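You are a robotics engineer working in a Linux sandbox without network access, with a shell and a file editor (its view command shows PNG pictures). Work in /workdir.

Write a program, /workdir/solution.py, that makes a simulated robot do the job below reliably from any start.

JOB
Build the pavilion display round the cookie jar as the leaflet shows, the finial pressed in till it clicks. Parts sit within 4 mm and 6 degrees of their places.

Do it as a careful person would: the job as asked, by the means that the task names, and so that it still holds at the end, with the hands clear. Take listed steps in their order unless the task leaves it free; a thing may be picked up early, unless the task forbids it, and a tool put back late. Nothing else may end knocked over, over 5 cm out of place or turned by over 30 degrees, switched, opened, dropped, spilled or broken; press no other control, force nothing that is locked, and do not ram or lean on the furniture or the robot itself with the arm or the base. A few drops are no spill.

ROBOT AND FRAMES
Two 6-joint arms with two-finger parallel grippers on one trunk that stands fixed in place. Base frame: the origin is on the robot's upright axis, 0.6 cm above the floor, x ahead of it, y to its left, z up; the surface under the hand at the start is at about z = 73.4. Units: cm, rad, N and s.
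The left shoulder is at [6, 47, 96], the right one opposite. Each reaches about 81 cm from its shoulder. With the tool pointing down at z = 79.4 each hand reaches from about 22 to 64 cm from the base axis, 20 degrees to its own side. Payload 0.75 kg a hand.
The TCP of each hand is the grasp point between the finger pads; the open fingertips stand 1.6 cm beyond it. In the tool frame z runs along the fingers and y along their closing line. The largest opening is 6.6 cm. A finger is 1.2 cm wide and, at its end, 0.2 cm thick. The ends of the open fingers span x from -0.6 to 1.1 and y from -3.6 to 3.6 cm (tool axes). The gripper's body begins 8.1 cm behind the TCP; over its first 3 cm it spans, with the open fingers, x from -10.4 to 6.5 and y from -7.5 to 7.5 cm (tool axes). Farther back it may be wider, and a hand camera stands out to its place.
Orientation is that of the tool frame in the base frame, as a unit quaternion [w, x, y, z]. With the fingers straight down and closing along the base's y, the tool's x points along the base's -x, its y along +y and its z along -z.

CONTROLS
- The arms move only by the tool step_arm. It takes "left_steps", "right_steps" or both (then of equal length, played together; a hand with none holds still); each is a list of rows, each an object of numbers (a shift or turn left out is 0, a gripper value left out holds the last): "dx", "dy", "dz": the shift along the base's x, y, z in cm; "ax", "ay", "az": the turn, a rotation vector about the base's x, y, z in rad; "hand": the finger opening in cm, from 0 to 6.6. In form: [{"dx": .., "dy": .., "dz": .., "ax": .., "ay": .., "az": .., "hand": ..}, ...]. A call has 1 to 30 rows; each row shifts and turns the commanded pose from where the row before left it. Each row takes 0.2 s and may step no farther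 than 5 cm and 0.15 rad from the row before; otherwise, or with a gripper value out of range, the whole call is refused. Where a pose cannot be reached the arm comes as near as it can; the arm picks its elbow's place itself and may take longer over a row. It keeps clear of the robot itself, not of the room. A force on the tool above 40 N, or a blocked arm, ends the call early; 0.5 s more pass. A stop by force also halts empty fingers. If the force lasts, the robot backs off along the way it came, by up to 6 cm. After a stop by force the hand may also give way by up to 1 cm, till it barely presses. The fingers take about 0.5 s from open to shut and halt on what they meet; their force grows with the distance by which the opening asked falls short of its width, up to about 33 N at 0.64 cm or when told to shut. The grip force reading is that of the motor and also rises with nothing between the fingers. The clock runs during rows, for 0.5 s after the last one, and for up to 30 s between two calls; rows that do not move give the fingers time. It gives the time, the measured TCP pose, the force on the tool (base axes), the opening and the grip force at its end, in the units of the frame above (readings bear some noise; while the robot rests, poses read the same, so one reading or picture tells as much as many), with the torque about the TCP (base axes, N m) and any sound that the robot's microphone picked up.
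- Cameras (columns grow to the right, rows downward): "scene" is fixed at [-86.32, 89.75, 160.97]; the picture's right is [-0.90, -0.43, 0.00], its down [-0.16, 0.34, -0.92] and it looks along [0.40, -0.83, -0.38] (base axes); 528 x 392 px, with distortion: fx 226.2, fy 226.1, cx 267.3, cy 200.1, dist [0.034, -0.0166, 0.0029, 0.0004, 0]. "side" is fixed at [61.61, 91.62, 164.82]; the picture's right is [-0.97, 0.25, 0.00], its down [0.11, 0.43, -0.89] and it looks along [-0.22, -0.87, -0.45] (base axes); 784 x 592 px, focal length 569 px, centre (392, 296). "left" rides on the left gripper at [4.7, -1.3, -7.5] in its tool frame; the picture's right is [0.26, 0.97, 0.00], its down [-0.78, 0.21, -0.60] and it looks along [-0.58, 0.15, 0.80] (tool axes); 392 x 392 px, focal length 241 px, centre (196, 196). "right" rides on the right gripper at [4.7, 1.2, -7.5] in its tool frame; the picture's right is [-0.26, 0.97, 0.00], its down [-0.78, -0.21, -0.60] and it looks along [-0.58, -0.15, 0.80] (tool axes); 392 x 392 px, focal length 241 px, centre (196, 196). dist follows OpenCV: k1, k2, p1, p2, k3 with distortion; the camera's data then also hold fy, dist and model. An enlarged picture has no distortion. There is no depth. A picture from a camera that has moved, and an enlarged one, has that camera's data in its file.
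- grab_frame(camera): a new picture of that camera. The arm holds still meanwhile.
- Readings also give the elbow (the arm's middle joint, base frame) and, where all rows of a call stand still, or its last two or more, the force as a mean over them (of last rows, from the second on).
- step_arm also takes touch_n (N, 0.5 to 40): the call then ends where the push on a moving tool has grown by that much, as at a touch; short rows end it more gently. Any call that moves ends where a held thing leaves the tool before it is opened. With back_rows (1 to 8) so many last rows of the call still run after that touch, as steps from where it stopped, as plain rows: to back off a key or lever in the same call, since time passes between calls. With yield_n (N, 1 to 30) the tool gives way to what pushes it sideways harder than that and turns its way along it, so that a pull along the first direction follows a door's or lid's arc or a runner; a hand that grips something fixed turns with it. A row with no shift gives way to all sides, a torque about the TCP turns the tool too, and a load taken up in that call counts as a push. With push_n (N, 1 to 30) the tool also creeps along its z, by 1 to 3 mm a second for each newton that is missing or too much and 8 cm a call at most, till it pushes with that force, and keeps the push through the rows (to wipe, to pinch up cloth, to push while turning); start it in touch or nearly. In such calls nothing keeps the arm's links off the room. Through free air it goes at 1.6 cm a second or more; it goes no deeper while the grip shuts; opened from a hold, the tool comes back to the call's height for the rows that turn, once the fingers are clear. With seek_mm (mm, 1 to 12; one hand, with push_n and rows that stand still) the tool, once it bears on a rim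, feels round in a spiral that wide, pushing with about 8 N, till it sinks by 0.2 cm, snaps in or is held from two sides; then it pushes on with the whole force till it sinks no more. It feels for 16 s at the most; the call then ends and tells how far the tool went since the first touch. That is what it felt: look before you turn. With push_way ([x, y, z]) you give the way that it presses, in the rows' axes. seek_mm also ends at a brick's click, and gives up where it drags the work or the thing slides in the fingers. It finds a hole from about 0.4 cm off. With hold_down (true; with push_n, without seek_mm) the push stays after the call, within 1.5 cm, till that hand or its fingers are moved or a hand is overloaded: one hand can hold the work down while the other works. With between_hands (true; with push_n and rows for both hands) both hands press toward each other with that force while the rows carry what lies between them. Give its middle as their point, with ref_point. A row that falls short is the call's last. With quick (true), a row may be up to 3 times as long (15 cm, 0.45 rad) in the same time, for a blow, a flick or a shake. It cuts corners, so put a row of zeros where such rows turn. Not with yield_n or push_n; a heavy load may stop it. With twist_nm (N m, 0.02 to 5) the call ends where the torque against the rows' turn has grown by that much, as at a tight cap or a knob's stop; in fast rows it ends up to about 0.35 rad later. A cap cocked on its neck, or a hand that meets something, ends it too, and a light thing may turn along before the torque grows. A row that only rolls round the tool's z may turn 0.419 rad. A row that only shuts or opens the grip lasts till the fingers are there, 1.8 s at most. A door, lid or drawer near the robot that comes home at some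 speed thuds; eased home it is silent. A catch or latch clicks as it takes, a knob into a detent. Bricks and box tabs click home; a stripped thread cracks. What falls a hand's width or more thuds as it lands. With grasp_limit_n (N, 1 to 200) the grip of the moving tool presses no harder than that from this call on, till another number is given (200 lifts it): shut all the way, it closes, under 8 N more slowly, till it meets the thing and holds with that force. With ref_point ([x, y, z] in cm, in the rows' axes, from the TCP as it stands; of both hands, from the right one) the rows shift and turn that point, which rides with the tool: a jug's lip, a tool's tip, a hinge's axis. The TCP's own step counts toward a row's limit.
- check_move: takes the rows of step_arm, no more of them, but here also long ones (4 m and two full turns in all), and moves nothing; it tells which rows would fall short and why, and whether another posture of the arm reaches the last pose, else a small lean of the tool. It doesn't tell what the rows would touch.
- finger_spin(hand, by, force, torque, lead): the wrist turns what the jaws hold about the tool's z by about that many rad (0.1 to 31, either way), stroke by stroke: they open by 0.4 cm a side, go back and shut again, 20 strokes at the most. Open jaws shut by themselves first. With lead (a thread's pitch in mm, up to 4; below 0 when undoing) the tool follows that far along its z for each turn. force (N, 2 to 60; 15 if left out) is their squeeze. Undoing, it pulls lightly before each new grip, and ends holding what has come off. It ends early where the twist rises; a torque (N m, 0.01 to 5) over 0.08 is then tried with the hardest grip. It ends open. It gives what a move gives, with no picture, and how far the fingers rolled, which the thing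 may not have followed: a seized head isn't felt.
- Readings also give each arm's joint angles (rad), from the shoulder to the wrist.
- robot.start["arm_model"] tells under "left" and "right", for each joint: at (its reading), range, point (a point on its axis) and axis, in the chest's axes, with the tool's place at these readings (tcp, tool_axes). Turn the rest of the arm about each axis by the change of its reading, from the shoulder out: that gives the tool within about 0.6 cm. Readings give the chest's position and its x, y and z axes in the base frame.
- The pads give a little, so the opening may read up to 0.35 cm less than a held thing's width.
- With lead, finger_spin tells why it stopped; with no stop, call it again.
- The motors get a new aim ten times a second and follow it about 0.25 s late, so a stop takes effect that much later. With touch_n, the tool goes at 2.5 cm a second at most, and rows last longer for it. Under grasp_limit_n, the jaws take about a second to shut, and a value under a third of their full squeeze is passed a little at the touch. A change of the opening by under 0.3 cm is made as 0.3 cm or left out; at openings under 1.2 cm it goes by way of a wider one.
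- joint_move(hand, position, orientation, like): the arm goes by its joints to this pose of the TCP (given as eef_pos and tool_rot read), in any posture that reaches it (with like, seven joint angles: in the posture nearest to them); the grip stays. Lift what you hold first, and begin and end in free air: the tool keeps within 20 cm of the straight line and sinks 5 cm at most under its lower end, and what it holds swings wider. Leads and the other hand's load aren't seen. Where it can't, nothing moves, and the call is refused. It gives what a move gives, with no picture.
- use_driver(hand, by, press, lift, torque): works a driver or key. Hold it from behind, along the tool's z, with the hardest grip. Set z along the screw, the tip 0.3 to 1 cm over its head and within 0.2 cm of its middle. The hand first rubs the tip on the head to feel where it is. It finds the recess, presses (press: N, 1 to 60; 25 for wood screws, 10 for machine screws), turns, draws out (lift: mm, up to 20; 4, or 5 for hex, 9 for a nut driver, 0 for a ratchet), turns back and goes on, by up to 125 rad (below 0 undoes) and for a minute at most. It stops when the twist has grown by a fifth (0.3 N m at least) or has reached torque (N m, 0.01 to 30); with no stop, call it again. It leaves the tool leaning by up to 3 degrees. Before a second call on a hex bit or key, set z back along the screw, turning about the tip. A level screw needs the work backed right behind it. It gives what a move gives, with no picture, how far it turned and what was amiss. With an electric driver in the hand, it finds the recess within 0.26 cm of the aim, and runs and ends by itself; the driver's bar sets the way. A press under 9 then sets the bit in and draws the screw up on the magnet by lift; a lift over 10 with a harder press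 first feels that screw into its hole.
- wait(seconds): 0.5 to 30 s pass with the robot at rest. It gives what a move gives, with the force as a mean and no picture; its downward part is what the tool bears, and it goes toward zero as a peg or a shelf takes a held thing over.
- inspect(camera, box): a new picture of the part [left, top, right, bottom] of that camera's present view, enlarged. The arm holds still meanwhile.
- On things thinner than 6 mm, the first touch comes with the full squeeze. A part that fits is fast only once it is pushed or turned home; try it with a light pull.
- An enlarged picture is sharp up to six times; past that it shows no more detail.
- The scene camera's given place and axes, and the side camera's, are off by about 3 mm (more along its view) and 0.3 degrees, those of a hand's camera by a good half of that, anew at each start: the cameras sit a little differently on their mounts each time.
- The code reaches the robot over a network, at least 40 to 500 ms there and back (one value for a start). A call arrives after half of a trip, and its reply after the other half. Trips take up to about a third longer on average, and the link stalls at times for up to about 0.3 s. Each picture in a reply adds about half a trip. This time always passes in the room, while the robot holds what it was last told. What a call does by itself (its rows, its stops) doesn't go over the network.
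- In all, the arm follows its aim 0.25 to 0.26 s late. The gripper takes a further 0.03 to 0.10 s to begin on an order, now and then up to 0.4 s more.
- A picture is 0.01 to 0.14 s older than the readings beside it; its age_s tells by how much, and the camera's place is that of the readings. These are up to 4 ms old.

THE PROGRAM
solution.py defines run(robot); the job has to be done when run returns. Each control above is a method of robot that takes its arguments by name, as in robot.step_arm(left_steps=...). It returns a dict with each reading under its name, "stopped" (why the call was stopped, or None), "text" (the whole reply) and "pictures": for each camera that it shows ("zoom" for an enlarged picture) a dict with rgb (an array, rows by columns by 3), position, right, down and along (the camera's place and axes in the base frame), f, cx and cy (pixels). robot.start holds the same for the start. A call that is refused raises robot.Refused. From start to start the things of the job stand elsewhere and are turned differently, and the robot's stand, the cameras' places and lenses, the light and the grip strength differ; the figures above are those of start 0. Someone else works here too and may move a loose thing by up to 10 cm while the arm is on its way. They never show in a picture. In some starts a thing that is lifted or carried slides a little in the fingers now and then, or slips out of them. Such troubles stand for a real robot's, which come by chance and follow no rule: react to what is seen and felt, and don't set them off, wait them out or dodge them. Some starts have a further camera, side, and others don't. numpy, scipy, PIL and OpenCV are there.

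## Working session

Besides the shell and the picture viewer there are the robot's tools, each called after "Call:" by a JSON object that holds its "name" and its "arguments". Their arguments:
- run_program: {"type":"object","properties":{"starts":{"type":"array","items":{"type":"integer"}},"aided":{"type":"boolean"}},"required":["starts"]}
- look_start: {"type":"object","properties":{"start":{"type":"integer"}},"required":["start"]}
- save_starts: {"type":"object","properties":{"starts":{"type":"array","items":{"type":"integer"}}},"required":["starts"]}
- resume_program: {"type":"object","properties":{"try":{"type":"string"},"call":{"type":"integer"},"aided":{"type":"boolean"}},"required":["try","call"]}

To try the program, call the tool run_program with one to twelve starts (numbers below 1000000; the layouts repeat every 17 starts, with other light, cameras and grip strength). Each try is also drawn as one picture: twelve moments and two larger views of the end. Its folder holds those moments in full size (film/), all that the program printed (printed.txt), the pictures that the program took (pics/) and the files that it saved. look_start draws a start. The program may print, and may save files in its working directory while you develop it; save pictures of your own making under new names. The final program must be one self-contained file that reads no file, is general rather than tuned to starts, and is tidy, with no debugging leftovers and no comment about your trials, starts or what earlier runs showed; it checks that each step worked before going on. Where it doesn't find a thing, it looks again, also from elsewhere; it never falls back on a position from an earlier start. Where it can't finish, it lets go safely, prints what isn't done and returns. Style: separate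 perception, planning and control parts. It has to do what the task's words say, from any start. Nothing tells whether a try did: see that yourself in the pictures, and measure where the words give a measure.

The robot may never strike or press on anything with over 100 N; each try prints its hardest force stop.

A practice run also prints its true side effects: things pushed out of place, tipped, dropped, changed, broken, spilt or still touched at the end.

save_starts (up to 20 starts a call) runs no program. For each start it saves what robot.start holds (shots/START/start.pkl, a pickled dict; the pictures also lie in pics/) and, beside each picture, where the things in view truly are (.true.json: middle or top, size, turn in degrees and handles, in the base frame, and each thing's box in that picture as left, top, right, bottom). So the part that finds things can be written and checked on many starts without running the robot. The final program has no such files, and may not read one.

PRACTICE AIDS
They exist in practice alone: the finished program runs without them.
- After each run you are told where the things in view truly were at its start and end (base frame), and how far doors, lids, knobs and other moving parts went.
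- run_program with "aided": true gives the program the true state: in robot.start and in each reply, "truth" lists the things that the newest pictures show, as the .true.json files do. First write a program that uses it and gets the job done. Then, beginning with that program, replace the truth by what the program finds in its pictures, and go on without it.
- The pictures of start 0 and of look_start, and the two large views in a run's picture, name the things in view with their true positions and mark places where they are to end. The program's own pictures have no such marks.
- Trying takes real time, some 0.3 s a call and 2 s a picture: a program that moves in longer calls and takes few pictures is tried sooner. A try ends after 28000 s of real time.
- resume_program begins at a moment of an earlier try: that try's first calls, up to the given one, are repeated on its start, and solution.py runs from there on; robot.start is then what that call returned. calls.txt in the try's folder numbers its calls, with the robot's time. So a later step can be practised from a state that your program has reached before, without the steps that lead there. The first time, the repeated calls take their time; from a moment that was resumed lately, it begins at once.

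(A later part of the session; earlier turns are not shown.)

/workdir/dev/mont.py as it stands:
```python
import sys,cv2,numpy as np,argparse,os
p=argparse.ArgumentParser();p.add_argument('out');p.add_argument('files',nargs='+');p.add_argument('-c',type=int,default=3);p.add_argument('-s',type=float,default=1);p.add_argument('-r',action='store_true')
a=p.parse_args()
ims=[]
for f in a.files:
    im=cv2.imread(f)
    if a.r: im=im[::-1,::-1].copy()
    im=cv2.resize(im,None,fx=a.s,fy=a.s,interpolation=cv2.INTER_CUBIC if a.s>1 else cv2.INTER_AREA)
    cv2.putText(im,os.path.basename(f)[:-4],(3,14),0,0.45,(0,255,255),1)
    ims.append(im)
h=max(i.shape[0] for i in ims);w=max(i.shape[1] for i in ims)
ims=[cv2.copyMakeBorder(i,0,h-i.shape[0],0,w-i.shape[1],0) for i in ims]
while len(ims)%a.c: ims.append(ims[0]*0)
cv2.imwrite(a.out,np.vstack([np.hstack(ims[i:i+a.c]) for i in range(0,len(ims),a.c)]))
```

Call:
{"name": "run_program", "arguments": {"starts": [0,1,2,3,5,6,8,9,11,12,14,16], "aided": true}}

```text
start 0: the program ran to its end; ended at 1262 s after 1008 calls; force stops 0; side effects: joglo finial is still touched; picture: runs/017_start0/film.png
truly, at the start (base frame, cm): pavilion plinth middle [52.3, -35.3, 74.7], turned 176.0 degrees; post middle [30.6, 12.1, 81.9], turned -89.0 degrees; post middle [30.7, 7.6, 81.9], turned -89.0 degrees; post middle [30.8, 3.1, 81.9], turned -89.0 degrees; post middle [30.8, -1.4, 81.9], turned -89.0 degrees; cookie jar middle [35.8, -34.7, 76.2], turned -91.0 degrees; long beam middle [48.8, -13.9, 74.1], turned -125.0 degrees; long beam middle [54.8, 4.7, 74.1], turned 68.0 degrees; short beam middle [28.7, -22.1, 74.1], turned -103.0 degrees; short beam middle [66.9, -15.3, 74.1], turned 127.0 degrees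; wide roof middle [49.2, -63.9, 76.0], turned 111.0 degrees; steep roof middle [28.1, -51.2, 77.9], turned -152.0 degrees; finial middle [52.7, 8.0, 74.1], turned -125.0 degrees; post holder middle [30.8, 3.1, 74.5], turned -89.0 degrees; pavilion leaflet middle [76.5, -57.1, 86.6], turned -91.0 degrees
truly, at the end (base frame, cm): pavilion plinth middle [52.3, -35.3, 74.7], turned 176.0 degrees; post middle [45.0, -41.1, 82.3], turned -93.0 degrees; post middle [45.6, -31.1, 82.3], turned -93.0 degrees; post middle [59.0, -42.0, 82.3], turned -136.0 degrees; post middle [59.6, -32.0, 82.3], turned -137.0 degrees; cookie jar middle [52.2, -36.6, 78.2], turned -101.0 degrees; long beam middle [52.7, -31.5, 86.9], turned 176.0 degrees; long beam middle [52.1, -41.5, 86.9], turned 176.0 degrees; short beam middle [59.4, -36.9, 88.5], turned 86.0 degrees; short beam middle [45.4, -36.1, 88.5], turned 86.0 degrees; wide roof middle [52.4, -36.6, 92.0], turned 176.0 degrees; steep roof middle [52.5, -36.7, 97.5], turned 176.0 degrees; finial middle [52.3, -36.5, 104.2], turned -154.0 degrees; post holder middle [30.8, 3.1, 74.5], turned -89.0 degrees; pavilion leaflet middle [76.5, -57.1, 86.6], turned -91.0 degrees

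start 1: the program ran to its end; ended at 1236 s after 897 calls; force stops 0; side effects: none; picture: runs/017_start1/film.png
truly, at the start (base frame, cm): pavilion plinth middle [36.3, -11.2, 75.3], turned -1.0 degrees; post middle [30.1, 22.1, 82.4], turned -91.0 degrees; post middle [30.0, 17.6, 82.4], turned -91.0 degrees; post middle [30.0, 13.1, 82.4], turned -91.0 degrees; post middle [29.9, 8.6, 82.4], turned -91.0 degrees; cookie jar middle [30.4, -32.4, 76.7], turned -59.0 degrees; long beam middle [64.0, -8.4, 74.7], turned -45.0 degrees; long beam middle [67.2, 9.9, 74.7], turned 74.0 degrees; short beam middle [51.6, 5.8, 74.7], turned -138.0 degrees; short beam middle [51.5, 19.2, 74.7], turned 7.0 degrees; wide roof middle [52.2, -42.6, 76.6], turned 54.0 degrees; steep roof middle [30.1, -47.7, 78.4], turned 153.0 degrees; finial middle [52.5, -18.4, 74.7], turned 107.0 degrees; post holder middle [30.0, 13.1, 75.1], turned -91.0 degrees
truly, at the end (base frame, cm): pavilion plinth middle [36.4, -11.2, 75.3], turned -1.0 degrees; post middle [29.5, -4.9, 82.8], turned -93.0 degrees; post middle [29.3, -14.9, 82.8], turned -152.0 degrees; post middle [43.3, -15.1, 82.8], turned -91.0 degrees; post middle [43.5, -5.1, 82.8], turned -103.0 degrees; cookie jar middle [36.4, -10.1, 78.7], turned -34.0 degrees; long beam middle [36.3, -15.0, 87.5], turned 179.0 degrees; long beam middle [36.4, -5.0, 87.5], turned 179.0 degrees; short beam middle [43.4, -10.1, 89.1], turned -91.0 degrees; short beam middle [29.4, -9.9, 89.1], turned -91.0 degrees; wide roof middle [36.4, -10.1, 92.6], turned -1.0 degrees; steep roof middle [36.4, -10.1, 98.0], turned 179.0 degrees; finial middle [36.4, -10.1, 103.8], turned -174.0 degrees
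The pavilion is built, and the finial has clicked in.

start 2: the program ran to its end; ended at 1209 s after 909 calls; force stops 0; side effects: none; picture: runs/017_start2/film.png
truly, at the start (base frame, cm): pavilion plinth middle [65.4, -13.4, 75.9], turned 103.0 degrees; post middle [31.8, 22.7, 83.0], turned -85.0 degrees; post middle [32.2, 18.2, 83.0], turned -85.0 degrees; post middle [32.6, 13.7, 83.0], turned -85.0 degrees; post middle [33.0, 9.3, 83.0], turned -85.0 degrees; cookie jar middle [46.2, -35.4, 77.3], turned -149.0 degrees; long beam middle [49.3, -4.8, 75.3], turned 107.0 degrees; long beam middle [45.0, 16.4, 75.3], turned 141.0 degrees; short beam middle [67.9, 11.8, 75.3], turned -153.0 degrees; short beam middle [34.8, -12.8, 75.3], turned 45.0 degrees; wide roof middle [47.1, -53.4, 77.2], turned -171.0 degrees; steep roof middle [47.5, -20.6, 79.0], turned 82.0 degrees; finial middle [34.5, -28.2, 75.3], turned 166.0 degrees; post holder middle [32.6, 13.7, 75.7], turned -85.0 degrees
truly, at the end (base frame, cm): pavilion plinth middle [53.1, -19.0, 75.9], turned 99.0 degrees; post middle [45.9, -13.1, 83.4], turned -19.0 degrees; post middle [48.1, -26.9, 83.4], turned 175.0 degrees; post middle [57.9, -25.3, 83.4], turned -95.0 degrees; post middle [55.8, -11.5, 83.4], turned -111.0 degrees; cookie jar middle [51.9, -19.2, 79.3], turned -122.0 degrees; long beam middle [47.0, -19.9, 88.1], turned -81.0 degrees; long beam middle [56.8, -18.4, 88.1], turned -81.0 degrees; short beam middle [52.9, -26.1, 89.6], turned 9.0 degrees; short beam middle [50.8, -12.3, 89.6], turned 9.0 degrees; wide roof middle [52.0, -19.3, 93.1], turned -81.0 degrees; steep roof middle [52.0, -19.3, 98.6], turned 99.0 degrees; finial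 middle [52.0, -19.3, 104.4], turned -81.0 degrees
The pavilion is built, and the finial has clicked in.

start 3: the program ran to its end; ended at 1206 s after 837 calls; force stops 0; side effects: joglo finial is still touched; picture: runs/017_start3/film.png
truly, at the start (base frame, cm): pavilion plinth middle [50.3, -6.2, 75.8], turned -91.0 degrees; post middle [39.0, 28.4, 83.0], turned -95.0 degrees; post middle [38.7, 24.0, 83.0], turned -95.0 degrees; post middle [38.3, 19.5, 83.0], turned -95.0 degrees; post middle [37.9, 15.0, 83.0], turned -95.0 degrees; cookie jar middle [50.5, -24.2, 77.3], turned 38.0 degrees; long beam middle [36.4, -8.9, 75.2], turned 83.0 degrees; long beam middle [60.3, 11.8, 75.2], turned -29.0 degrees; short beam middle [67.9, -11.4, 75.2], turned -65.0 degrees; short beam middle [59.4, 26.5, 75.2], turned -108.0 degrees; wide roof middle [55.8, -50.2, 77.1], turned -47.0 degrees; steep roof middle [35.0, -39.2, 79.0], turned -115.0 degrees; finial middle [31.4, -11.5, 75.2], turned -71.0 degrees; post holder middle [38.3, 19.5, 75.6], turned -95.0 degrees
truly, at the end (base frame, cm): pavilion plinth middle [50.2, -6.2, 75.8], turned -92.0 degrees; post middle [46.7, 0.9, 83.4], turned -79.0 degrees; post middle [46.2, -13.1, 83.4], turned 29.0 degrees; post middle [56.7, 0.6, 83.4], turned 119.0 degrees; post middle [56.2, -13.4, 83.4], turned -168.0 degrees; cookie jar middle [51.4, -6.3, 79.3], turned 16.0 degrees; long beam middle [56.4, -6.4, 88.0], turned 88.0 degrees; long beam middle [46.4, -6.1, 88.0], turned -92.0 degrees; short beam middle [51.2, -13.2, 89.6], turned 178.0 degrees; short beam middle [51.6, 0.7, 89.6], turned -2.0 degrees; wide roof middle [51.4, -6.4, 93.1], turned 88.0 degrees; steep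 roof middle [51.4, -6.4, 98.5], turned 88.0 degrees; finial middle [51.4, -6.4, 104.4], turned -84.0 degrees; post holder middle [38.3, 19.5, 75.6], turned -94.0 degrees

start 5: the program ran to its end; ended at 1487 s after 1297 calls; force stops 0; side effects: joglo long1 is still touched; picture: runs/017_start5/film.png
truly, at the start (base frame, cm): pavilion plinth middle [45.4, -19.9, 76.2], turned 77.0 degrees; post middle [40.2, 23.6, 83.4], turned -100.0 degrees; post middle [39.4, 19.1, 83.4], turned -100.0 degrees; post middle [38.6, 14.7, 83.4], turned -100.0 degrees; post middle [37.8, 10.3, 83.4], turned -100.0 degrees; cookie jar middle [59.6, -27.5, 77.7], turned -161.0 degrees; long beam middle [51.4, 14.9, 75.6], turned 92.0 degrees; long beam middle [70.5, -12.8, 75.6], turned 60.0 degrees; short beam middle [58.9, 4.3, 75.6], turned 98.0 degrees; short beam middle [66.1, 20.0, 75.6], turned 73.0 degrees; wide roof middle [46.3, -45.5, 77.5], turned 83.0 degrees; steep roof middle [28.6, -48.0, 79.4], turned 179.0 degrees; finial middle [30.1, -15.9, 75.6], turned 137.0 degrees; post holder middle [38.6, 14.7, 76.0], turned -100.0 degrees
truly, at the end (base frame, cm): pavilion plinth middle [45.4, -19.9, 76.2], turned 77.0 degrees; post middle [41.0, -11.7, 83.8], turned -70.0 degrees; post middle [37.9, -25.3, 83.8], turned 137.0 degrees; post middle [47.6, -27.6, 83.8], turned 152.0 degrees; post middle [50.7, -13.9, 83.8], turned -164.0 degrees; cookie jar middle [44.2, -19.6, 79.7], turned 103.0 degrees; long beam middle [39.4, -18.4, 93.5], turned 77.0 degrees; long beam middle [49.2, -20.7, 88.4], turned 77.0 degrees; short beam middle [58.9, 4.3, 75.6], turned 98.0 degrees; short beam middle [57.4, 22.9, 75.6], turned 71.0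 degrees; wide roof middle [46.3, -45.5, 77.5], turned 83.0 degrees; steep roof middle [28.6, -48.0, 79.4], turned 179.0 degrees; post holder middle [38.6, 14.7, 76.0], turned -100.0 degrees; pavilion leaflet middle [76.9, -49.7, 88.1], turned -95.0 degrees

start 6: the program ran to its end; ended at 1072 s after 770 calls; force stops 0; side effects: none; picture: runs/017_start6/film.png
truly, at the start (base frame, cm): pavilion plinth middle [39.5, -7.7, 74.7], turned 3.0 degrees; post middle [28.7, 29.8, 81.8], turned -84.0 degrees; post middle [29.1, 25.3, 81.8], turned -84.0 degrees; post middle [29.6, 20.8, 81.8], turned -84.0 degrees; post middle [30.0, 16.3, 81.8], turned -84.0 degrees; cookie jar middle [52.8, -23.0, 76.1], turned 50.0 degrees; long beam middle [58.0, 13.6, 74.1], turned -169.0 degrees; long beam middle [31.5, 37.9, 74.1], turned -3.0 degrees; short beam middle [44.1, 25.8, 74.1], turned -52.0 degrees; short beam middle [59.7, 7.9, 74.1], turned -4.0 degrees; wide roof middle [62.1, -38.4, 76.0], turned 101.0 degrees; steep roof middle [42.0, -38.2, 77.8], turned 82.0 degrees; finial middle [37.5, 20.3, 74.1], turned -98.0 degrees; post holder middle [29.6, 20.8, 74.5], turned -84.0 degrees
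truly, at the end (base frame, cm): pavilion plinth middle [39.5, -7.7, 74.7], turned 3.0 degrees; post middle [46.1, -1.2, 82.2], turned -43.0 degrees; post middle [32.7, -12.0, 82.2], turned -45.0 degrees; post middle [32.1, -2.0, 82.2], turned -56.0 degrees; cookie jar middle [39.5, -6.5, 78.1], turned 54.0 degrees; wide roof middle [39.3, -6.7, 91.9], turned -177.0 degrees; steep roof middle [39.3, -6.6, 97.4], turned 3.0 degrees; finial middle [39.3, -6.6, 103.2], turned 151.0 degrees; post holder middle [29.4, 20.9, 74.5], turned -83.0 degrees
The pavilion is built, and the finial has clicked in.

start 8: the program ran to its end; ended at 1250 s after 930 calls; force stops 0; side effects: none; picture: runs/017_start8/film.png
truly, at the start (base frame, cm): pavilion plinth middle [51.6, -10.4, 74.5], turned 83.0 degrees; post middle [30.3, 31.1, 81.7], turned -85.0 degrees; post middle [30.7, 26.6, 81.7], turned -85.0 degrees; post middle [31.0, 22.1, 81.7], turned -85.0 degrees; post middle [31.4, 17.6, 81.7], turned -85.0 degrees; cookie jar middle [36.0, -24.7, 76.0], turned 65.0 degrees; long beam middle [49.1, 5.1, 73.9], turned -175.0 degrees; long beam middle [45.0, 17.9, 73.9], turned -104.0 degrees; short beam middle [40.9, 37.0, 73.9], turned 44.0 degrees; short beam middle [68.1, 17.4, 73.9], turned 27.0 degrees; wide roof middle [54.6, -37.9, 75.8], turned -74.0 degrees; steep roof middle [37.8, -36.1, 77.7], turned 98.0 degrees; finial middle [61.8, 9.7, 73.9], turned 160.0 degrees; post holder middle [31.0, 22.1, 74.3], turned -85.0 degrees
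truly, at the end (base frame, cm): pavilion plinth middle [51.6, -10.3, 74.5], turned 83.0 degrees; post middle [44.6, -16.5, 82.1], turned 38.0 degrees; post middle [54.5, -17.8, 82.1], turned 174.0 degrees; post middle [56.3, -3.9, 82.1], turned -99.0 degrees; cookie jar middle [50.5, -10.1, 78.0], turned -163.0 degrees; long beam middle [55.4, -10.8, 86.7], turned -97.0 degrees; long beam middle [45.5, -9.5, 86.7], turned -97.0 degrees; short beam middle [49.6, -17.1, 88.3], turned 173.0 degrees; short beam middle [51.4, -3.2, 88.3], turned -7.0 degrees; wide roof middle [50.4, -10.2, 91.8], turned 82.0 degrees; steep roof middle [50.4, -10.1, 97.3], turned -98.0 degrees; finial middle [50.4, -10.1, 103.0], turned -88.0 degrees; post holder middle [31.0, 22.1, 74.3], turned -85.0 degrees
The pavilion is built, and the finial has clicked in.

start 9: the program ran to its end; ended at 1169 s after 904 calls; force stops 0; side effects: none; picture: runs/017_start9/film.png
truly, at the start (base frame, cm): pavilion plinth middle [55.8, -15.6, 75.0], turned 85.0 degrees; post middle [30.6, 16.4, 82.1], turned -90.0 degrees; post middle [30.6, 11.9, 82.1], turned -90.0 degrees; post middle [30.6, 7.4, 82.1], turned -90.0 degrees; post middle [30.6, 2.9, 82.1], turned -90.0 degrees; cookie jar middle [39.2, -40.5, 76.4], turned -137.0 degrees; long beam middle [34.3, 31.0, 74.4], turned -1.0 degrees; long beam middle [52.6, 14.2, 74.4], turned 107.0 degrees; short beam middle [44.5, 4.5, 74.4], turned 72.0 degrees; short beam middle [68.9, 15.9, 74.4], turned -71.0 degrees; wide roof middle [55.1, -45.0, 76.3], turned 95.0 degrees; steep roof middle [39.3, -26.3, 78.1], turned -80.0 degrees; finial middle [39.9, 20.1, 74.4], turned -62.0 degrees; post holder middle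 [30.6, 7.4, 74.8], turned -90.0 degrees
truly, at the end (base frame, cm): pavilion plinth middle [55.8, -15.6, 75.0], turned 85.0 degrees; post middle [49.1, -22.0, 82.5], turned 174.0 degrees; post middle [59.0, -22.9, 82.5], turned -141.0 degrees; post middle [60.2, -8.9, 82.5], turned -154.0 degrees; post middle [50.2, -8.1, 82.5], turned -111.0 degrees; cookie jar middle [54.7, -15.5, 78.4], turned 169.0 degrees; long beam middle [59.6, -15.8, 87.2], turned -95.0 degrees; long beam middle [49.6, -15.0, 87.2], turned 85.0 degrees; short beam middle [55.2, -8.5, 88.8], turned -5.0 degrees; short beam middle [54.0, -22.4, 88.8], turned 175.0 degrees; wide roof middle [54.7, -15.5, 92.3], turned 85.0 degrees; steep roof middle [54.7, -15.6, 97.7], turned -95.0 degrees; finial middle [54.7, -15.6, 103.5], turned -103.0 degrees
The pavilion is built, and the finial has clicked in.

start 11: the program ran to its end; ended at 1027 s after 781 calls; force stops 0; side effects: none; picture: runs/017_start11/film.png
truly, at the start (base frame, cm): pavilion plinth middle [40.9, -27.7, 75.0], turned 179.0 degrees; post middle [31.7, 5.0, 82.2], turned -92.0 degrees; post middle [31.5, 0.5, 82.2], turned -92.0 degrees; post middle [31.4, -4.0, 82.2], turned -92.0 degrees; post middle [31.2, -8.5, 82.2], turned -92.0 degrees; cookie jar middle [30.2, -43.4, 76.5], turned -53.0 degrees; long beam middle [68.0, -31.4, 74.4], turned 22.0 degrees; long beam middle [45.5, 8.3, 74.4], turned -92.0 degrees; short beam middle [26.9, -25.5, 74.4], turned 83.0 degrees; short beam middle [60.1, -13.2, 74.4], turned 141.0 degrees; wide roof middle [49.1, -64.8, 76.3], turned 96.0 degrees; steep roof middle [26.4, -67.9, 78.2], turned -135.0 degrees; finial middle [54.6, 12.9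, 74.4], turned -159.0 degrees; post holder middle [31.4, -4.0, 74.8], turned -92.0 degrees
truly, at the end (base frame, cm): pavilion plinth middle [41.0, -27.7, 75.0], turned 179.0 degrees; post middle [33.9, -33.7, 82.6], turned -120.0 degrees; post middle [34.1, -23.8, 82.6], turned -104.0 degrees; post middle [47.9, -34.0, 82.6], turned -136.0 degrees; cookie jar middle [41.0, -28.8, 78.5], turned -26.0 degrees; long beam middle [41.1, -23.8, 87.2], turned -1.0 degrees; short beam middle [34.0, -28.7, 88.8], turned 89.0 degrees; wide roof middle [41.0, -29.0, 92.3], turned 179.0 degrees; steep roof middle [41.0, -28.9, 97.8], turned 179.0 degrees; finial middle [41.0, -28.9, 103.5], turned -117.0 degrees
The pavilion is built, and the finial has clicked in.

start 12: the program ran to its end; ended at 1164 s after 953 calls; force stops 0; side effects: none; picture: runs/017_start12/film.png
truly, at the start (base frame, cm): pavilion plinth middle [39.4, -12.2, 75.8], turned 2.0 degrees; post middle [39.2, 22.6, 82.9], turned -94.0 degrees; post middle [38.9, 18.1, 82.9], turned -94.0 degrees; post middle [38.6, 13.6, 82.9], turned -94.0 degrees; post middle [38.3, 9.1, 82.9], turned -94.0 degrees; cookie jar middle [36.9, -29.3, 77.2], turned -33.0 degrees; long beam middle [55.6, 11.7, 75.2], turned 67.0 degrees; long beam middle [55.1, 27.7, 75.2], turned -159.0 degrees; short beam middle [70.7, 16.4, 75.2], turned 148.0 degrees; short beam middle [58.7, -7.3, 75.2], turned 137.0 degrees; wide roof middle [53.8, -39.0, 77.1], turned 85.0 degrees; steep roof middle [35.9, -49.4, 78.9], turned 18.0 degrees; finial middle [59.4, -16.8, 75.2], turned 110.0 degrees; post holder middle [38.6, 13.6, 75.6], turned -94.0 degrees
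truly, at the end (base frame, cm): pavilion plinth middle [39.3, -12.2, 75.8], turned 2.0 degrees; post middle [46.2, -5.8, 83.3], turned -57.0 degrees; post middle [32.2, -6.2, 83.3], turned -103.0 degrees; post middle [46.4, -15.8, 83.3], turned -88.0 degrees; cookie jar middle [39.4, -11.0, 79.2], turned -30.0 degrees; long beam middle [39.5, -16.0, 88.0], turned 2.0 degrees; long beam middle [39.2, -6.1, 88.0], turned -178.0 degrees; short beam middle [32.3, -11.2, 89.6], turned 92.0 degrees; short beam middle [46.3, -10.8, 89.6], turned -88.0 degrees; wide roof middle [39.3, -11.1, 93.1], turned 2.0 degrees; steep roof middle [39.2, -11.2, 98.5], turned 2.0 degrees; finial middle [39.2, -11.2, 104.3], turned 11.0 degrees
The pavilion is built, and the finial has clicked in.

start 14: the program ran to its end; ended at 1143 s after 905 calls; force stops 0; side effects: none; picture: runs/017_start14/film.png
truly, at the start (base frame, cm): pavilion plinth middle [54.1, -0.3, 76.1], turned -102.0 degrees; post middle [28.6, 29.5, 83.2], turned -76.0 degrees; post middle [29.7, 25.1, 83.2], turned -76.0 degrees; post middle [30.8, 20.7, 83.2], turned -76.0 degrees; post middle [31.9, 16.4, 83.2], turned -76.0 degrees; cookie jar middle [55.9, -19.1, 77.5], turned 123.0 degrees; long beam middle [37.0, -0.5, 75.5], turned 103.0 degrees; long beam middle [47.8, 33.4, 75.5], turned 114.0 degrees; short beam middle [46.0, 20.6, 75.5], turned 102.0 degrees; short beam middle [71.3, 21.7, 75.5], turned -120.0 degrees; wide roof middle [67.4, -33.5, 77.4], turned -78.0 degrees; steep roof middle [45.1, -32.4, 79.2], turned -19.0 degrees; finial middle [35.1, -15.9, 75.5], turned -26.0 degrees; post holder middle [30.8, 20.7, 75.9], turned -76.0 degrees
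truly, at the end (base frame, cm): pavilion plinth middle [48.9, -1.1, 76.1], turned -102.0 degrees; post middle [56.5, 4.5, 83.6], turned -8.0 degrees; post middle [46.7, 6.6, 83.6], turned -77.0 degrees; post middle [43.8, -7.1, 83.6], turned -151.0 degrees; post middle [53.6, -9.2, 83.6], turned -133.0 degrees; cookie jar middle [50.2, -1.2, 79.5], turned 109.0 degrees; long beam middle [45.2, -0.2, 88.2], turned 78.0 degrees; long beam middle [55.1, -2.3, 88.2], turned 78.0 degrees; short beam middle [51.6, 5.6, 89.8], turned 168.0 degrees; short beam middle [48.7, -8.0, 89.8], turned -12.0 degrees; wide roof middle [50.2, -1.3, 93.3], turned -102.0 degrees; steep roof middle [50.2, -1.3, 98.8], turned -102.0 degrees; finial middle [50.2, -1.3, 104.5], turned -102.0 degrees; post holder middle [30.8, 20.8, 75.9], turned -76.0 degrees
The pavilion is built, and the finial has clicked in.

start 16: the program ran to its end; ended at 1166 s after 903 calls; force stops 0; side effects: none; picture: runs/017_start16/film.png
truly, at the start (base frame, cm): pavilion plinth middle [44.0, -13.3, 76.1], turned 4.0 degrees; post middle [33.2, 25.9, 83.2], turned -82.0 degrees; post middle [33.9, 21.4, 83.2], turned -82.0 degrees; post middle [34.5, 17.0, 83.2], turned -82.0 degrees; post middle [35.2, 12.5, 83.2], turned -82.0 degrees; cookie jar middle [61.6, -14.0, 77.5], turned -99.0 degrees; long beam middle [59.2, 13.1, 75.5], turned 166.0 degrees; long beam middle [44.9, 30.9, 75.5], turned 135.0 degrees; short beam middle [56.2, 29.2, 75.5], turned -57.0 degrees; short beam middle [54.5, 3.9, 75.5], turned 23.0 degrees; wide roof middle [60.1, -40.9, 77.4], turned 108.0 degrees; steep roof middle [40.7, -39.4, 79.2], turned -103.0 degrees; finial middle [38.6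, 16.4, 75.5], turned -87.0 degrees; post holder middle [34.5, 17.0, 75.9], turned -82.0 degrees
truly, at the end (base frame, cm): pavilion plinth middle [44.0, -13.3, 76.1], turned 4.0 degrees; post middle [36.6, -7.5, 83.6], turned -43.0 degrees; post middle [37.3, -17.6, 83.6], turned 4.0 degrees; post middle [51.2, -16.7, 83.6], turned -146.0 degrees; post middle [50.6, -6.7, 83.6], turned -131.0 degrees; cookie jar middle [44.0, -12.1, 79.5], turned -137.0 degrees; long beam middle [43.6, -7.1, 88.2], turned 4.0 degrees; wide roof middle [43.9, -12.2, 93.3], turned -176.0 degrees; steep roof middle [43.8, -12.1, 98.8], turned -176.0 degrees; finial middle [43.8, -12.1, 104.5], turned 112.0 degrees
The pavilion is built, and the finial has clicked in.
```

```bash
cd /workdir; cat > dev/skim.sh <<'E'
for d in $(ls -d /workdir/runs/$1_start* | sort -V); do echo "== $(basename $d) $(grep -E 'END' $d/out.txt)"; grep -E "SETBACK|SEARCH|HALT|!!|Error|RETRY|ABANDON|REFUSED" $d/out.txt | grep -v "heard: snap" | sed -E 's/ +/ /g' | cut -c1-110 | tr '\n' ';'; echo; done
E
sh dev/skim.sh 017; grep -c ok /tmp/s1.txt /tmp/s2.txt; grep -h FAIL /tmp/s1.txt /tmp/s2.txt | sed -E 's/ [a-z]{2}:[lr][0-9]\([0-9.]*\)( |$)/ /g;s/ [a-z]{2}:[lr][0-9]\([0-9.]*\)( |$)/ /g'
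```

```text
== 017_start0 [1009] END t=1262 real=3601 cpu=57
[53] SEARCH steep [ 28.81 -51.72 77.95];[115] SEARCH short1 [ 60.57 -20. 74.12];[669] SETBACK the finial is not where it was;[669] SEARCH finial [38.73 -2.49 74.11];[711] RETRY finial;[734] RETRY finial;[753] RETRY finial;[768] RETRY finial;[783] RETRY finial;[786] SETBACK the finial would not go in;[804] RETRY finial;[824] RETRY finial;[845] RETRY finial;[867] RETRY finial;[883] RETRY finial;[886] SETBACK the finial would not go in;[934] RETRY finial;[956] RETRY finial;[974] RETRY finial;[989] RETRY finial;[1009] HALT;
== 017_start1 [897] END t=1236 real=3230 cpu=57
[116] SEARCH long0 [ 58.69 -14.24 74.75];[142] SEARCH long1 [61.27 14.76 74.73];[161] SEARCH long1 [59.08 15.3 74.73];[184] !! step_arm stopped in row 5 (right hand): the held thing left the tool; the commanded pose is now the m;[184] SETBACK the right arm stopped short;[186] SEARCH short0 [51.89 5.18 86.46];[290] RETRY post3;[554] SEARCH leafle [ 79.72 -49.17 87.24];[854] RETRY finial;
== 017_start2 [909] END t=1209 real=1973 cpu=56
[137] SEARCH plinth [ 50.03 -18.86 75.79];[144] SETBACK the cookie jar is not where it was;[144] SEARCH jar [ 40.22 -33.31 2.85];[203] SEARCH short1 [61.33 17.68 75.23];[379] RETRY post0;
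== 017_start3 [838] END t=1205 real=3612 cpu=54
[55] SEARCH holder [37.79 19.29 75.81];[127] SEARCH short0 [ 60.32 -15.06 75.42];[145] SEARCH short0 [ 54.57 -19.08 75.39];[163] SEARCH short0 [ 63.42 -24.08 75.38];[265] RETRY post0;[800] RETRY finial;[837] RETRY finial;[838] HALT;
== 017_start5 [1297] END t=1486 real=2627 cpu=82
[58] SEARCH steep [ 30.02 -47.29 79.75];[62] SEARCH holder [38.04 12.18 75.96];[70] SETBACK the cookie jar is not where it was;[70] SEARCH jar [ 61.08 -36.94 77.61];[75] SETBACK the cookie jar is not where it was;[132] SEARCH short1 [58.35 22.59 75.55];[494] RETRY long1;[512] RETRY long1;[530] RETRY long1;[552] RETRY long1;[572] RETRY long1;[577] SETBACK the long beam would not go in;[603] RETRY long1;[619] RETRY long1;[640] RETRY long1;[661] RETRY long1;[676] RETRY long1;[679] SETBACK the long beam would not go in;[698] SEARCH holder [38.22 12.82 75.95];[745] RETRY long1;[766] RETRY long1;[782] RETRY long1;[798] RETRY long1;[817] RETRY long1;[820] SETBACK the long beam would not go in;[841] RETRY long1;[862] RETRY long1;[883] RETRY long1;[900] RETRY long1;[918] RETRY long1;[920] SETBACK the long beam would not go in;[979] RETRY long1;[997] RETRY long1;[1017] RETRY long1;[1036] RETRY long1;[1055] RETRY long1;[1057] SETBACK the long beam would not go in;[1078] RETRY long1;[1095] RETRY long1;[1113] RETRY long1;[1130] RETRY long1;[1149] RETRY long1;[1153] SETBACK the long beam would not go in;[1206] RETRY long1;[1231] RETRY long1;[1252] RETRY long1;[1274] RETRY long1;[1293] RETRY long1;[1297] SETBACK the long beam would not go in;[1297] HALT;
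== 017_start6 [770] END t=1072 real=2379 cpu=47
[53] SETBACK the cookie jar is not where it was;[293] SETBACK the left arm has no clear way;[392] SEARCH long1 [32.65 40.71 74.03];[410] SEARCH long1 [33.05 42.98 74. ];
== 017_start8 [930] END t=1250 real=2583 cpu=50
[53] SEARCH short1 [67.23 18.33 74.53];[73] SETBACK the cookie jar is not where it was;[73] SEARCH jar [ 37.59 -17.55 2.85];[81] SETBACK the cookie jar is not where it was;[172] SEARCH short0 [63.07 22.5 74.02];[868] RETRY finial;[888] RETRY finial;
== 017_start9 [904] END t=1169 real=2705 cpu=51
[127] SEARCH short1 [60.37 15.94 74.59];[735] RETRY wide;
== 017_start11 [781] END t=1026 real=2086 cpu=53
[58] SEARCH short1 [ 60.23 -12.61 74.48];[116] SEARCH short0 [ 52.95 -16.78 74.31];[194] RETRY post2;[728] RETRY finial;[743] RETRY finial;
== 017_start12 [953] END t=1164 real=2553 cpu=69
[108] SEARCH long0 [47.89 11.98 75.24];[194] SEARCH short0 [ 56.48 -14.42 75.16];[514] RETRY long1;[543] RETRY long1;[558] RETRY long1;[581] RETRY long1;[601] RETRY long1;[607] SETBACK the long beam would not go in;[912] RETRY finial;
== 017_start14 [905] END t=1142 real=2761 cpu=51
[88] SEARCH plinth [47.77 -1.84 76.3 ];[153] SEARCH short0 [64.52 26.51 75.62];[389] RETRY post2;[491] RETRY long1;
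== 017_start16 [903] END t=1165 real=2978 cpu=53
[56] SETBACK the cookie jar is not where it was;[508] SETBACK the right arm has no clear way;[509] SETBACK the right arm has no clear way;[861] RETRY finial;
/tmp/s1.txt:29
/tmp/s2.txt:27
142 FAIL 34s lo:l14(0.6)* DRAW-sh:l[-8.  1.] po:l1(0.4) DRAW-lo:l[-3.  8.] DRAW-lo:l[ 8. -1.] DRAW-lo:l[5. 1.] DRAW-lo:l[-1. -3.] DRAW-lo:l[3. 1.] lo:l16(0.0)* <LOOP>
144 FAIL 17s lo:r8(0.6)* DRAW-sh:r[-7. -4.] sh:r4(0.5)* po:r4(0.9) sh:l3(0.0)* fi:r4(0.9>0.7) <THE RIGHT ARM HAS NO CLEAR WAY> <THE FINIAL COULD NOT BE SET DOWN PROPERLY> <NO FINIAL CAN BE FOUND>
156 FAIL 23s sh:r5(0.3)* po:l2(0.8) lo:l6(0.1)* sh:r0(0.3) fi:l7(0.4>0.5)* <THE LEFT ARM HAS NO CLEAR WAY> <THE FINIAL COULD NOT BE SET DOWN PROPERLY> <NO FINIAL CAN BE FOUND>
162 FAIL 14s po:r0(0.3) sh:l6(0.9) <THE LEFT ARM HAS NO CLEAR WAY> <THE SHORT BEAM COULD NOT BE SET DOWN PROPERLY> sh:l5(0.5)* <NO SHORT BEAM CAN BE FOUND>
164 FAIL 20s po:r0(0.1) lo:l4(0.5)* lo:l6(0.6)* sh:l5(0.1)* <THE RIGHT ARM HAS NO CLEAR WAY> <THE STEEP ROOF COULD NOT BE SET DOWN PROPERLY> <NO STEEP ROOF CAN BE FOUND>
111 FAIL 44s po:r1(0.5) lo:l5(0.0)* <NO SHORT BEAM CAN BE BROUGHT TO ITS SEAT>
117 FAIL 30s DRAW-lo:l[-7.  4.] DRAW-sh:r[-8. -2.] po:r2(0.6) lo:l5(0.3)* wi:r0(0.0) <NO FINIAL CAN BE BROUGHT TO ITS SEAT>
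129 FAIL 28s po:r1(0.5) lo:l4(0.1)* lo:l7(0.6)* sh:l10(0.9)* <NO FINIAL CAN BE BROUGHT TO ITS SEAT>
137 FAIL 19s po:l0(0.1) lo:l9(0.3)* wi:r0(0.0) <NO FINIAL CAN BE BROUGHT TO ITS SEAT>
147 FAIL 14s po:r0(0.0) sh:r0(0.1) fi:r2(0.6>1.0) <THE RIGHT ARM HAS NO CLEAR WAY> <THE FINIAL COULD NOT BE SET DOWN PROPERLY> <NO FINIAL CAN BE FOUND>
161 FAIL 37s DRAW-lo:l[-0. -5.] DRAW-lo:l[ 1. -3.] DRAW-lo:l[-8.  1.] DRAW-lo:l[ 0. -3.] po:l6(1.1) lo:l5(0.1)* lo:l6(0.6)* sh:l3(0.0)* fi:l7(0.3>0.3)* <THE LEFT ARM HAS NO CLEAR WAY> fi:l7(0.3>0.3)* fi:l7(0.3>0.3)* fi:l7(0.3>0.3)* <THE LEFT ARM HAS NO CLEAR WAY> fi:l7(0.3>0.3)* fi:l7(0.3>0.3)* <LOOP>
165 FAIL 29s po:l0(0.3) <NO LONG BEAM CAN BE BROUGHT TO ITS SEAT>
```

```bash
cd /workdir; cat > dev/seg.sh <<'E'
awk -v a=$2 -v b=$3 '{n=substr($1,2)+0; if(n>=a&&n<=b)print}' /workdir/runs/$1/out.txt | sed -E 's/ +/ /g; s/\[ /[/g; s/ (post|jar|long|short)[0-3]?=(9[0-9]|100|8[0-9])( |$)/ /g; s/ (post|jar|long|short)[0-3]?=(9[0-9]|100|8[0-9])( |$)/ /g' | cut -c1-${4:-220}
E
sh dev/seg.sh 017_start0 672 770
```

```text
[673] see #672r holder=100/0.22(-0.1,0.2,0.0) #672SPOT:finial100/63(0.0,0.1,-0.1)
[673] PICK finial right cost 2.9 lean 0.60>0.97 open 3.8 at [38.64 -2.95 74.1 ] to plinth [-0. -0. 28.7] t=928 real=1366 cpu=44
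[676] see #676r holder=87 finial=94
[678] glide 0.02 2 [0.01 0.03 0.06] [-7.2 -7.2 4.1]
[679] see #679r holder=84 finial=94
[683] glide -0.08 4 [0.13 0.18 0.01] [-7.6 -7.5 4. ]
[684] settle True 1 [-0.1 -0.04 -0.18]
[685] held 1.45
[688] glide -0.11 3 [-0.03 0.06 0.11] [2.6 1.1 -6.7]
[688] SET finial right cost 2.9 lean 0.60>0.97 open 3.8 at [38.52 -2.82 75.52] to plinth [-0. -0. 28.7] t=947 real=1382 cpu=44
[689] see #689r finial=91/0.11(0.1,0.2,-0.1)
[693] see #693l plinth=85/0.24(0.0,-0.9,-0.1) leafle=83 wide=75 steep=95 finial=73/0.12(0.2,0.3,-0.0)
[694] glide -0.00 1 [-0.08 -0.01 -0.01] [5.4 2.7 -1.4]
[696] see #696l plinth=98 steep=97 finial=90/0.15(0.2,0.1,-0.1) #695r plinth=85/0.27(0.0,-1.0,-0.1) wide=84 finial=78/0.03(0.1,0.3,-0.1)
[696] misfit [-0.04 0.07 3.98] inhand [0.05 0.02 -0.32 -0.01 0.03 -0. ]
[698] glide -0.38 2 [-0.12 -0.07 -0.38] [0.7 2.2 4. ]
[700] see #700l plinth=96 steep=95 finial=99/0.14(0.1,0.2,-0.0) #699r plinth=91/0.16(-0.0,-1.0,-0.1) wide=90 finial=80/0.03(0.1,0.3,-0.1)
[700] misfit [-0.09 -0.05 1.12] inhand [-0. -0. -0.23 -0.01 0.03 -0. ]
[703] settle True 3 [-0.03 0.02 -0.03]
[709] glide 0.42 6 [0.03 -0.1 0.32] [3.2 3.3 7.1]
[711] see #711l plinth=97/0.20(0.2,-0.9,-0.1) steep=93 finial=97/0.11(0.2,0.1,-0.2) #710r plinth=90/0.15(0.2,-1.0,-0.1) wide=92 finial=80/0.07(0.1,0.3,-0.2)
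[711] misfit [-0.21 -0.05 0.97] inhand [0.05 -0. -0.3 -0.01 0.02 -0. ]
[711] RETRY finial
[714] glide -0.10 3 [0.06 0.05 0.1 ] [0.8 -1.6 -6.8]
[716] see #716l plinth=98/0.18(0.1,-1.0,-0.1) steep=98 finial=97/0.07(0.2,0.3,-0.1) #715r plinth=80 wide=81 finial=80/0.01(0.1,0.3,-0.1)
[716] misfit [0.01 -0.02 2.37] inhand [0.07 0.01 -0.31 -0.01 0.03 -0. ]
[717] glide 0.01 1 [-0.15 -0.06 0. ] [0.5 0.5 4.1]
[719] see #719l plinth=98 steep=96 finial=97/0.07(0.1,0.3,-0.2) #718r plinth=89 wide=89 finial=80/0.04(0.1,0.4,-0.2)
[719] misfit [-0.11 -0.06 1.59] inhand [0.06 0. -0.29 -0.01 0.03 0. ]
[727] settle False 8 [0.01 0.15 0.01]
[732] glide 0.40 5 [-0.02 0.06 0.41] [2.7 2.2 5.5]
[734] see #734l plinth=96 steep=96 finial=97/0.14(0.2,0.2,-0.1) #733r plinth=91 wide=91 finial=84/0.08(0.1,0.3,-0.1)
[734] misfit [0.01 0.11 0.96] inhand [0.05 -0.01 -0.3 -0.01 0.02 0. ]
[734] RETRY finial
[737] glide -0.03 3 [0.08 -0.1 0.03] [0.5 -0.7 -6. ]
[739] see #739l plinth=96 steep=97 finial=93/0.10(0.1,0.3,-0.2) #738r plinth=82 wide=83 finial=78/0.01(0.1,0.3,-0.1)
[739] misfit [0.01 0.02 2.3 ] inhand [0.06 0.01 -0.33 -0.02 0.03 0. ]
[740] glide -0.09 1 [-0.24 0.03 -0.09] [0.1 1. 2.5]
[742] see #742l plinth=96 steep=98 finial=97/0.17(0.1,0.3,-0.1) #741r plinth=87 wide=88 finial=87/0.06(0.1,0.3,-0.1)
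[742] misfit [-0.11 -0.01 1.42] inhand [0.04 -0.01 -0.25 -0.01 0.02 0. ]
[745] settle True 3 [-0.02 0.02 0.04]
[751] glide 0.30 6 [0.1 0. 0.36] [-0.3 0.4 0.7]
[753] see #753l plinth=97 steep=96 finial=97/0.08(0.1,0.2,-0.1) #752r plinth=91 wide=92 finial=83/0.05(0.1,0.2,-0.1)
[753] misfit [0.06 0.03 0.96] inhand [0.06 -0.01 -0.29 -0.02 0.02 0. ]
[753] RETRY finial
[756] glide -0.06 3 [-0. 0.01 0.06] [0. -0.1 -6.3]
[758] see #758l plinth=96 steep=97 finial=93/0.10(0.2,0.2,-0.1) #757r plinth=78 wide=76 finial=79/0.04(0.1,0.3,-0.1)
[758] misfit [0.08 0.09 2.37] inhand [0.06 0.01 -0.32 -0.02 0.02 0. ]
[759] glide 0.01 1 [-0.17 -0.02 0.03] [0.5 0.1 4.1]
[761] see #761l plinth=97 steep=97 finial=90/0.09(0.1,0.2,-0.1) #760r plinth=91 wide=89 finial=80/0.03(0.1,0.3,-0.1)
[761] misfit [-0.18 -0.01 1.55] inhand [0.04 -0.01 -0.27 -0.02 0.02 0. ]
[763] settle True 2 [-0.02 -0.04 -0.22]
[766] glide 0.34 3 [0.01 0.04 0.34] [3.2 3.1 8.4]
[768] see #768l plinth=96 steep=96 finial=98/0.09(0.2,0.2,-0.1) #767r plinth=90 wide=92 finial=79/0.04(0.1,0.2,-0.1)
[768] misfit [-0.03 -0. 0.96] inhand [0.06 -0.02 -0.3 -0.02 0.03 0.01]
[768] RETRY finial
```

```bash
cd /workdir; for s in 0 1 2 3 6 8 9 11 12 14 16; do echo "== $s $(grep -E 'SET finial' runs/017_start$s/out.txt | tail -1 | cut -d' ' -f4,8)"; awk '/SET finial/{f=1} f' runs/017_start$s/out.txt | grep -E "misfit|glide|snap|RETRY|letgo" | sed -E 's/ +/ /g; s/\[ /[/g' | awk '/glide/{g=$0} /misfit/{split($0,a,/[][]/);split(a[4],m," "); if(m[3]<1.05){split(g,b,/[][]/);split(b[6],F," ");printf "(%s F%s)",a[4],F[3]}} /RETRY/{printf "R "} /snap/{printf " SNAP"} /letgo/{split(g,b,/[][]/);print $0,b[3],b[6]}'; done; python dev/mont.py /tmp/m.jpg runs/017_start0/f0{751,753,752,768,767,761}.jpg -c 3 -s 0.8 2>&1 | tail -1; ls runs/017_start0/pics |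 sed -n '200,204p'
```

```text
== 0 right 0.60>0.97
(-0.21 -0.05 0.97 F7.1)R (0.01 0.11 0.96 F5.5)R (0.06 0.03 0.96 F0.7)R (-0.03 -0. 0.96 F8.4)R (-0.09 -0.14 0.95 F8.)R (-0.03 0.06 0.98 F6.7)R (0.01 0.05 0.96 F6.4)R (0.04 0.04 0.95 F3.)R (-0.21 -0.07 0.96 F8.8)R (0.03 -0.01 0.94 F4.4)R (-0.11 0.02 0.97 F9.1)R (0.06 -0.05 0.99 F6.9)R (0.01 0.04 0.97 F8.5)R (-0.1 0.19 1.  F7.8)R == 1 right 0.60>0.97
(-0.02 -0. 0.34 F3.5)R (-0.04 -0.03 0.6  F4.) SNAP[888] letgo [0.05 -0.04 -0.3 ]  glide 0.90 14  -2.4 -0.2 17.9
== 2 right 0.01>1.57
(0.04 -0.21 0.38 F3.8) SNAP[899] letgo [0.09 -0.09 -0.1 ]  glide 1.11 9  8.4 1.3 14.3
== 3 right 0.45>1.12
(-0.02 -0.05 0.53 F5.2)R (-0. -0.05 0.15 F-3.1)R == 6 left 0.60>0.97
(0.04 -0.04 0.31 F-1.2) SNAP[760] letgo [0.12 -0.03 -0.07]  glide 1.13 9  -1. 2.7 12.1
== 8 right 0.30>1.27
(-0.04 -0.02 0.89 F6.2)R (-0.13 -0.04 0.92 F4.8)R (0.13 -0.27 0.01 F4.4) SNAP[921] letgo [0.06 -0.22 -0.15]  glide 1.08 10  11. -0.5 15.9
== 9 right 0.61>0.97
(-0.02 -0.21 0.51 F1.4) SNAP[895] letgo [0.04 -0.15 -0.15]  glide 1.06 16  5.9 -1. 13.1
== 11 right 0.60>0.97
(-0.07 0.05 0.87 F7.4)R (-0.13 0.01 0.88 F5.1)R (-0.07 -0.15 0.43 F3.9) SNAP[771] letgo [0.16 -0.02 -0.57]  glide 0.61 14  -1.4 1.2 25.5
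== 12 right 0.60>0.97
(0. -0.26 0.97 F9.8)R (0.01 -0.02 0.64 F4.) SNAP[944] letgo [0.03 -0.02 -0.1 ]  glide 1.10 17  -0.2 1.9 15.7
== 14 right 0.60>0.97
(0.01 -0.01 0.11 F4.5) SNAP[895] letgo [0.02 0. -0.12]  glide 1.08 22  2.4 0. 15.5
== 16 left 0.60>0.97
(-0.16 0.1 0.94 F4.4)(0.07 0.03 0.32 F4.2)R (-0.03 0.15 0.87 F4.)(-0.02 0.01 0.51 F3.9) SNAP[893] letgo [0.01 -0.03 -0.23]  glide 0.97 16  -3.3 3.7 11.7

264_right.png
269_right.json
269_right.png
284_right.json
284_right.png
```

View /tmp/m.jpg

```text
The path /tmp/m.jpg does not exist. Please provide a valid path.
```

```bash
cd /workdir; sh dev/seg.sh 017_start1 832 856 | grep -v see; awk '{n=substr($1,2)+0; if(n>=838&&n<=857)print}' runs/017_start1/steps.txt | sed -E 's/ +/ /g; s/\[ /[/g' | cut -d']' -f1,3,5,6; sh dev/seg.sh 017_start3 775 838 | grep -v see;  awk '{n=substr($1,2)+0; if(n>=818&&n<=857)print}' runs/017_start3/steps.txt | sed -E 's/ +/ /g; s/\[ /[/g' | cut -d']' -f1,3,5,6
```

```text
[854] glide 0.61 23 [-0.01 -0.02 0.61] [-0.9 -1.7 13.5]
[854] RETRY finial
[838] [0.04 0. 0.32] [-0.14 1.2 0.51 0.98 -0.23 0.44] [-1.3 -3.3 13.4
[839] [0.05 0.02 0.17] [-0.11 1.29 0.64 1.09 -0.22 0.09] [-1.2 -5.1 13.7
[840] [0.06 -0.02 0.21] [-0.07 1.4 0.79 1.22 -0.29 0.22] [0.4 0.5 18.2
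[841] [0.04 -0.04 0.21] [-0.14 1.53 0.7 1.83 -0.41 -0. ] [0.6 1.2 18. 
[842] [0.03 -0.05 0.11] [-0.1 1.68 0.67 1.88 -0.4 -0.26] [-0.8 -0.9 18. 
[843] [0.19 0.14 0.16] [-0.16 1.37 0.87 0.97 -0.45 0.3 ] [-2.8 -2.1 18.7
[844] [-0.11 -0.18 0.29] [-0.1 -1.52 0.51 0.63 -0.19 0.27] [4.8 11.6 5.9
[845] [-0.02 -0.06 0.25] [-0.05 0.01 -0.54 -0.28 0.25 0.16] [-1.8 -9.6 0.1
[846] [0.05 -0.04 0.3 ] [0.06 0.37 -0.48 -0.31 0.38 0.43] [-2.6 -7.1 1.7
[847] [0.1 -0.05 0.2 ] [0.15 0.36 -0.22 -0.11 0.07 0.35] [-3.2 -9.7 4.3
[848] [0.03 0.02 0.2 ] [0.08 0.31 0.48 0.27 -0.49 0.2 ] [-1.5 -5.2 8.5
[849] [0.04 0.1 0.25] [-0.09 0.29 0.59 1.06 -0.63 -0.14] [-0.9 4.2 15.4
[850] [0.04 0.1 0.25] [-0.28 0.26 0.68 1.86 -0.75 -0.43] [0.2 3.9 16. 
[851] [0.06 0. 0.16] [-0.23 0.41 0.66 2.09 -0.6 -0.1 ] [1.1 5.9 16.7
[852] [0.01 0.03 0.16] [-0.11 0.71 0.67 1.8 -0.21 0.38] [1. 4.6 17.4
[853] [0.05 -0. 0.16] [0.05 0.83 0.53 0.46 0.18 0.5 ] [-0.3 0.5 12.9
[854] [-0.02 -0.02 0.22] [-0.11 0.98 0.42 1.05 0.01 -0.04] [-0.9 -1.7 13.5
[855] [-0.25 -0.11 -0.53] [-0.11 -2.2 -0.57 -0.35 -0.1 0.07] [1.2 0.7 -5.8
[856] [-0.01 -0.14 -0.26] [0. -2.26 -0.77 -0.71 -0.17 0.06] [0.4 1.5 -4.4
[857] [0.04 0.05 0.11] [0.1 -2.3 -0.58 -0.6 0.06 0.41] [0.7 1. -5.4
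[776] misfit [-0.02 -0.05 0.53] inhand [0.07 -0.01 0.13 0. 0.01 -0.01]
[800] glide 1.01 24 [-0.1 0.14 1.01] [-13.2 -4. 1.5]
[800] RETRY finial
[804] glide 0.07 4 [-0.1 -0.05 -0.07] [-14.2 -7.4 -3.4]
[806] misfit [-0.21 0.01 2.46] inhand [-0.2 -0. -0.02 -0. 0.04 -0.01]
[807] glide -0.41 1 [-0. -0. -0.42] [3.4 1.8 3.5]
[809] misfit [-0.05 0.01 1.26] inhand [-0.16 -0. -0.08 -0.01 0.03 -0.01]
[812] glide -0.32 3 [0.01 -0.09 -0.32] [5.3 3.4 -3.1]
[814] misfit [-0. -0.05 0.15] inhand [-0.15 -0.01 -0.09 -0.01 0.03 -0.01]
[837] glide 1.27 23 [0.09 0.02 1.27] [7. 3. 11.4]
[837] RETRY finial
[838] HALT
[838] BELIEF [('plinth', [51.01, -6.59, 75.9]), ('leafle', [84.0, -45.01, 87.81]), ('wide', [51.04, -6.62, 93.21]), ('steep', [50.98, -6.61, 98.62]), ('holder', [37.82, 19.15, 75.77]), ('jar', [51.01, -6.59, 79.32]), ('p
[838] END t=1205 real=3612 cpu=54
[818] [-0.01 0.05 0.25] [0.01 -0.06 0.48 -0.69 0.14 -0.44] [0.1 0.6 8.9
[819] [-0.01 0.04 0.25] [0.01 0.04 0.59 -0.97 0.09 0.01] [4.9 3.9 10.1
[820] [-0.01 0.04 0.25] [0.01 0.14 0.7 -1.26 0.03 0.05] [3.1 1.3 10.3
[821] [-0.01 0.04 0.25] [0. 0.23 0.81 -1.54 -0.02 0.11] [9.2 4.7 13.6
[822] [0.03 0.04 0.25] [0. 0.33 0.92 -1.83 0.03 -0.07] [10.5 4.2 14.4
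[823] [-0.01 0. 0.26] [0. 0.55 0.91 -2. 0.09 0.05] [11.1 6.5 15.9
[824] [0.01 -0.01 0.22] [0.01 0.75 0.9 -2.06 0.2 -0.09] [3. 3.1 14.9
[825] [-0.07 0.08 0.25] [-0.1 0.98 0.92 -2.09 0.3 -0.34] [7.7 5.6 16.6
[826] [0.01 -0.02 0.25] [-0.1 1.21 0.95 -2.11 0.39 -0.04] [13. 6.6 19.7
[827] [-0.07 0.07 0.25] [-0.21 1.43 0.97 -2.14 0.48 0.31] [7.1 4.5 19.6
[828] [-0.01 -0.02 0.25] [-0.2 1.66 1. -2.16 0.51 0.32] [3.7 4.8 18.4
[829] [-0.01 -0.03 0.22] [-0.19 1.89 1.02 -2.07 0.55 0.11] [4.6 4.4 19.3
[830] [0.02 0.01 0.25] [-0.02 1.84 0.92 -1.18 0.27 -0.45] [-0.9 -0.2 17.4
[831] [0.09 0.13 0.25] [0.11 1.57 0.08 -1.68 -0.4 -0.61] [-11.3 -6.9 13. 
[832] [-0.12 0. 0.35] [-0.1 -2.14 0.33 -0.58 -0.23 -0.08] [15.4 7.2 3.6
[833] [-0.1 0.08 0.31] [-0.3 0.02 0.28 0.42 0.44 0.02] [2.6 2.8 4.7
[834] [0.02 -0.02 0.16] [-0.26 0.19 -0.62 0.13 0.55 0.04] [-8.8 -2.5 2.8
[835] [0.01 0.02 0.31] [-0.23 0.22 -0.24 -0.19 0.27 -0.22] [-12. -4.2 2.4
[836] [0.05 0.04 0.25] [-0.19 0.23 0.35 -0.62 -0.2 0.16] [4.3 2.2 9.1
[837] [0.09 0.04 0.25] [-0.14 0.23 0.54 -1.05 -0.16 0.21] [7. 3. 11.4
```

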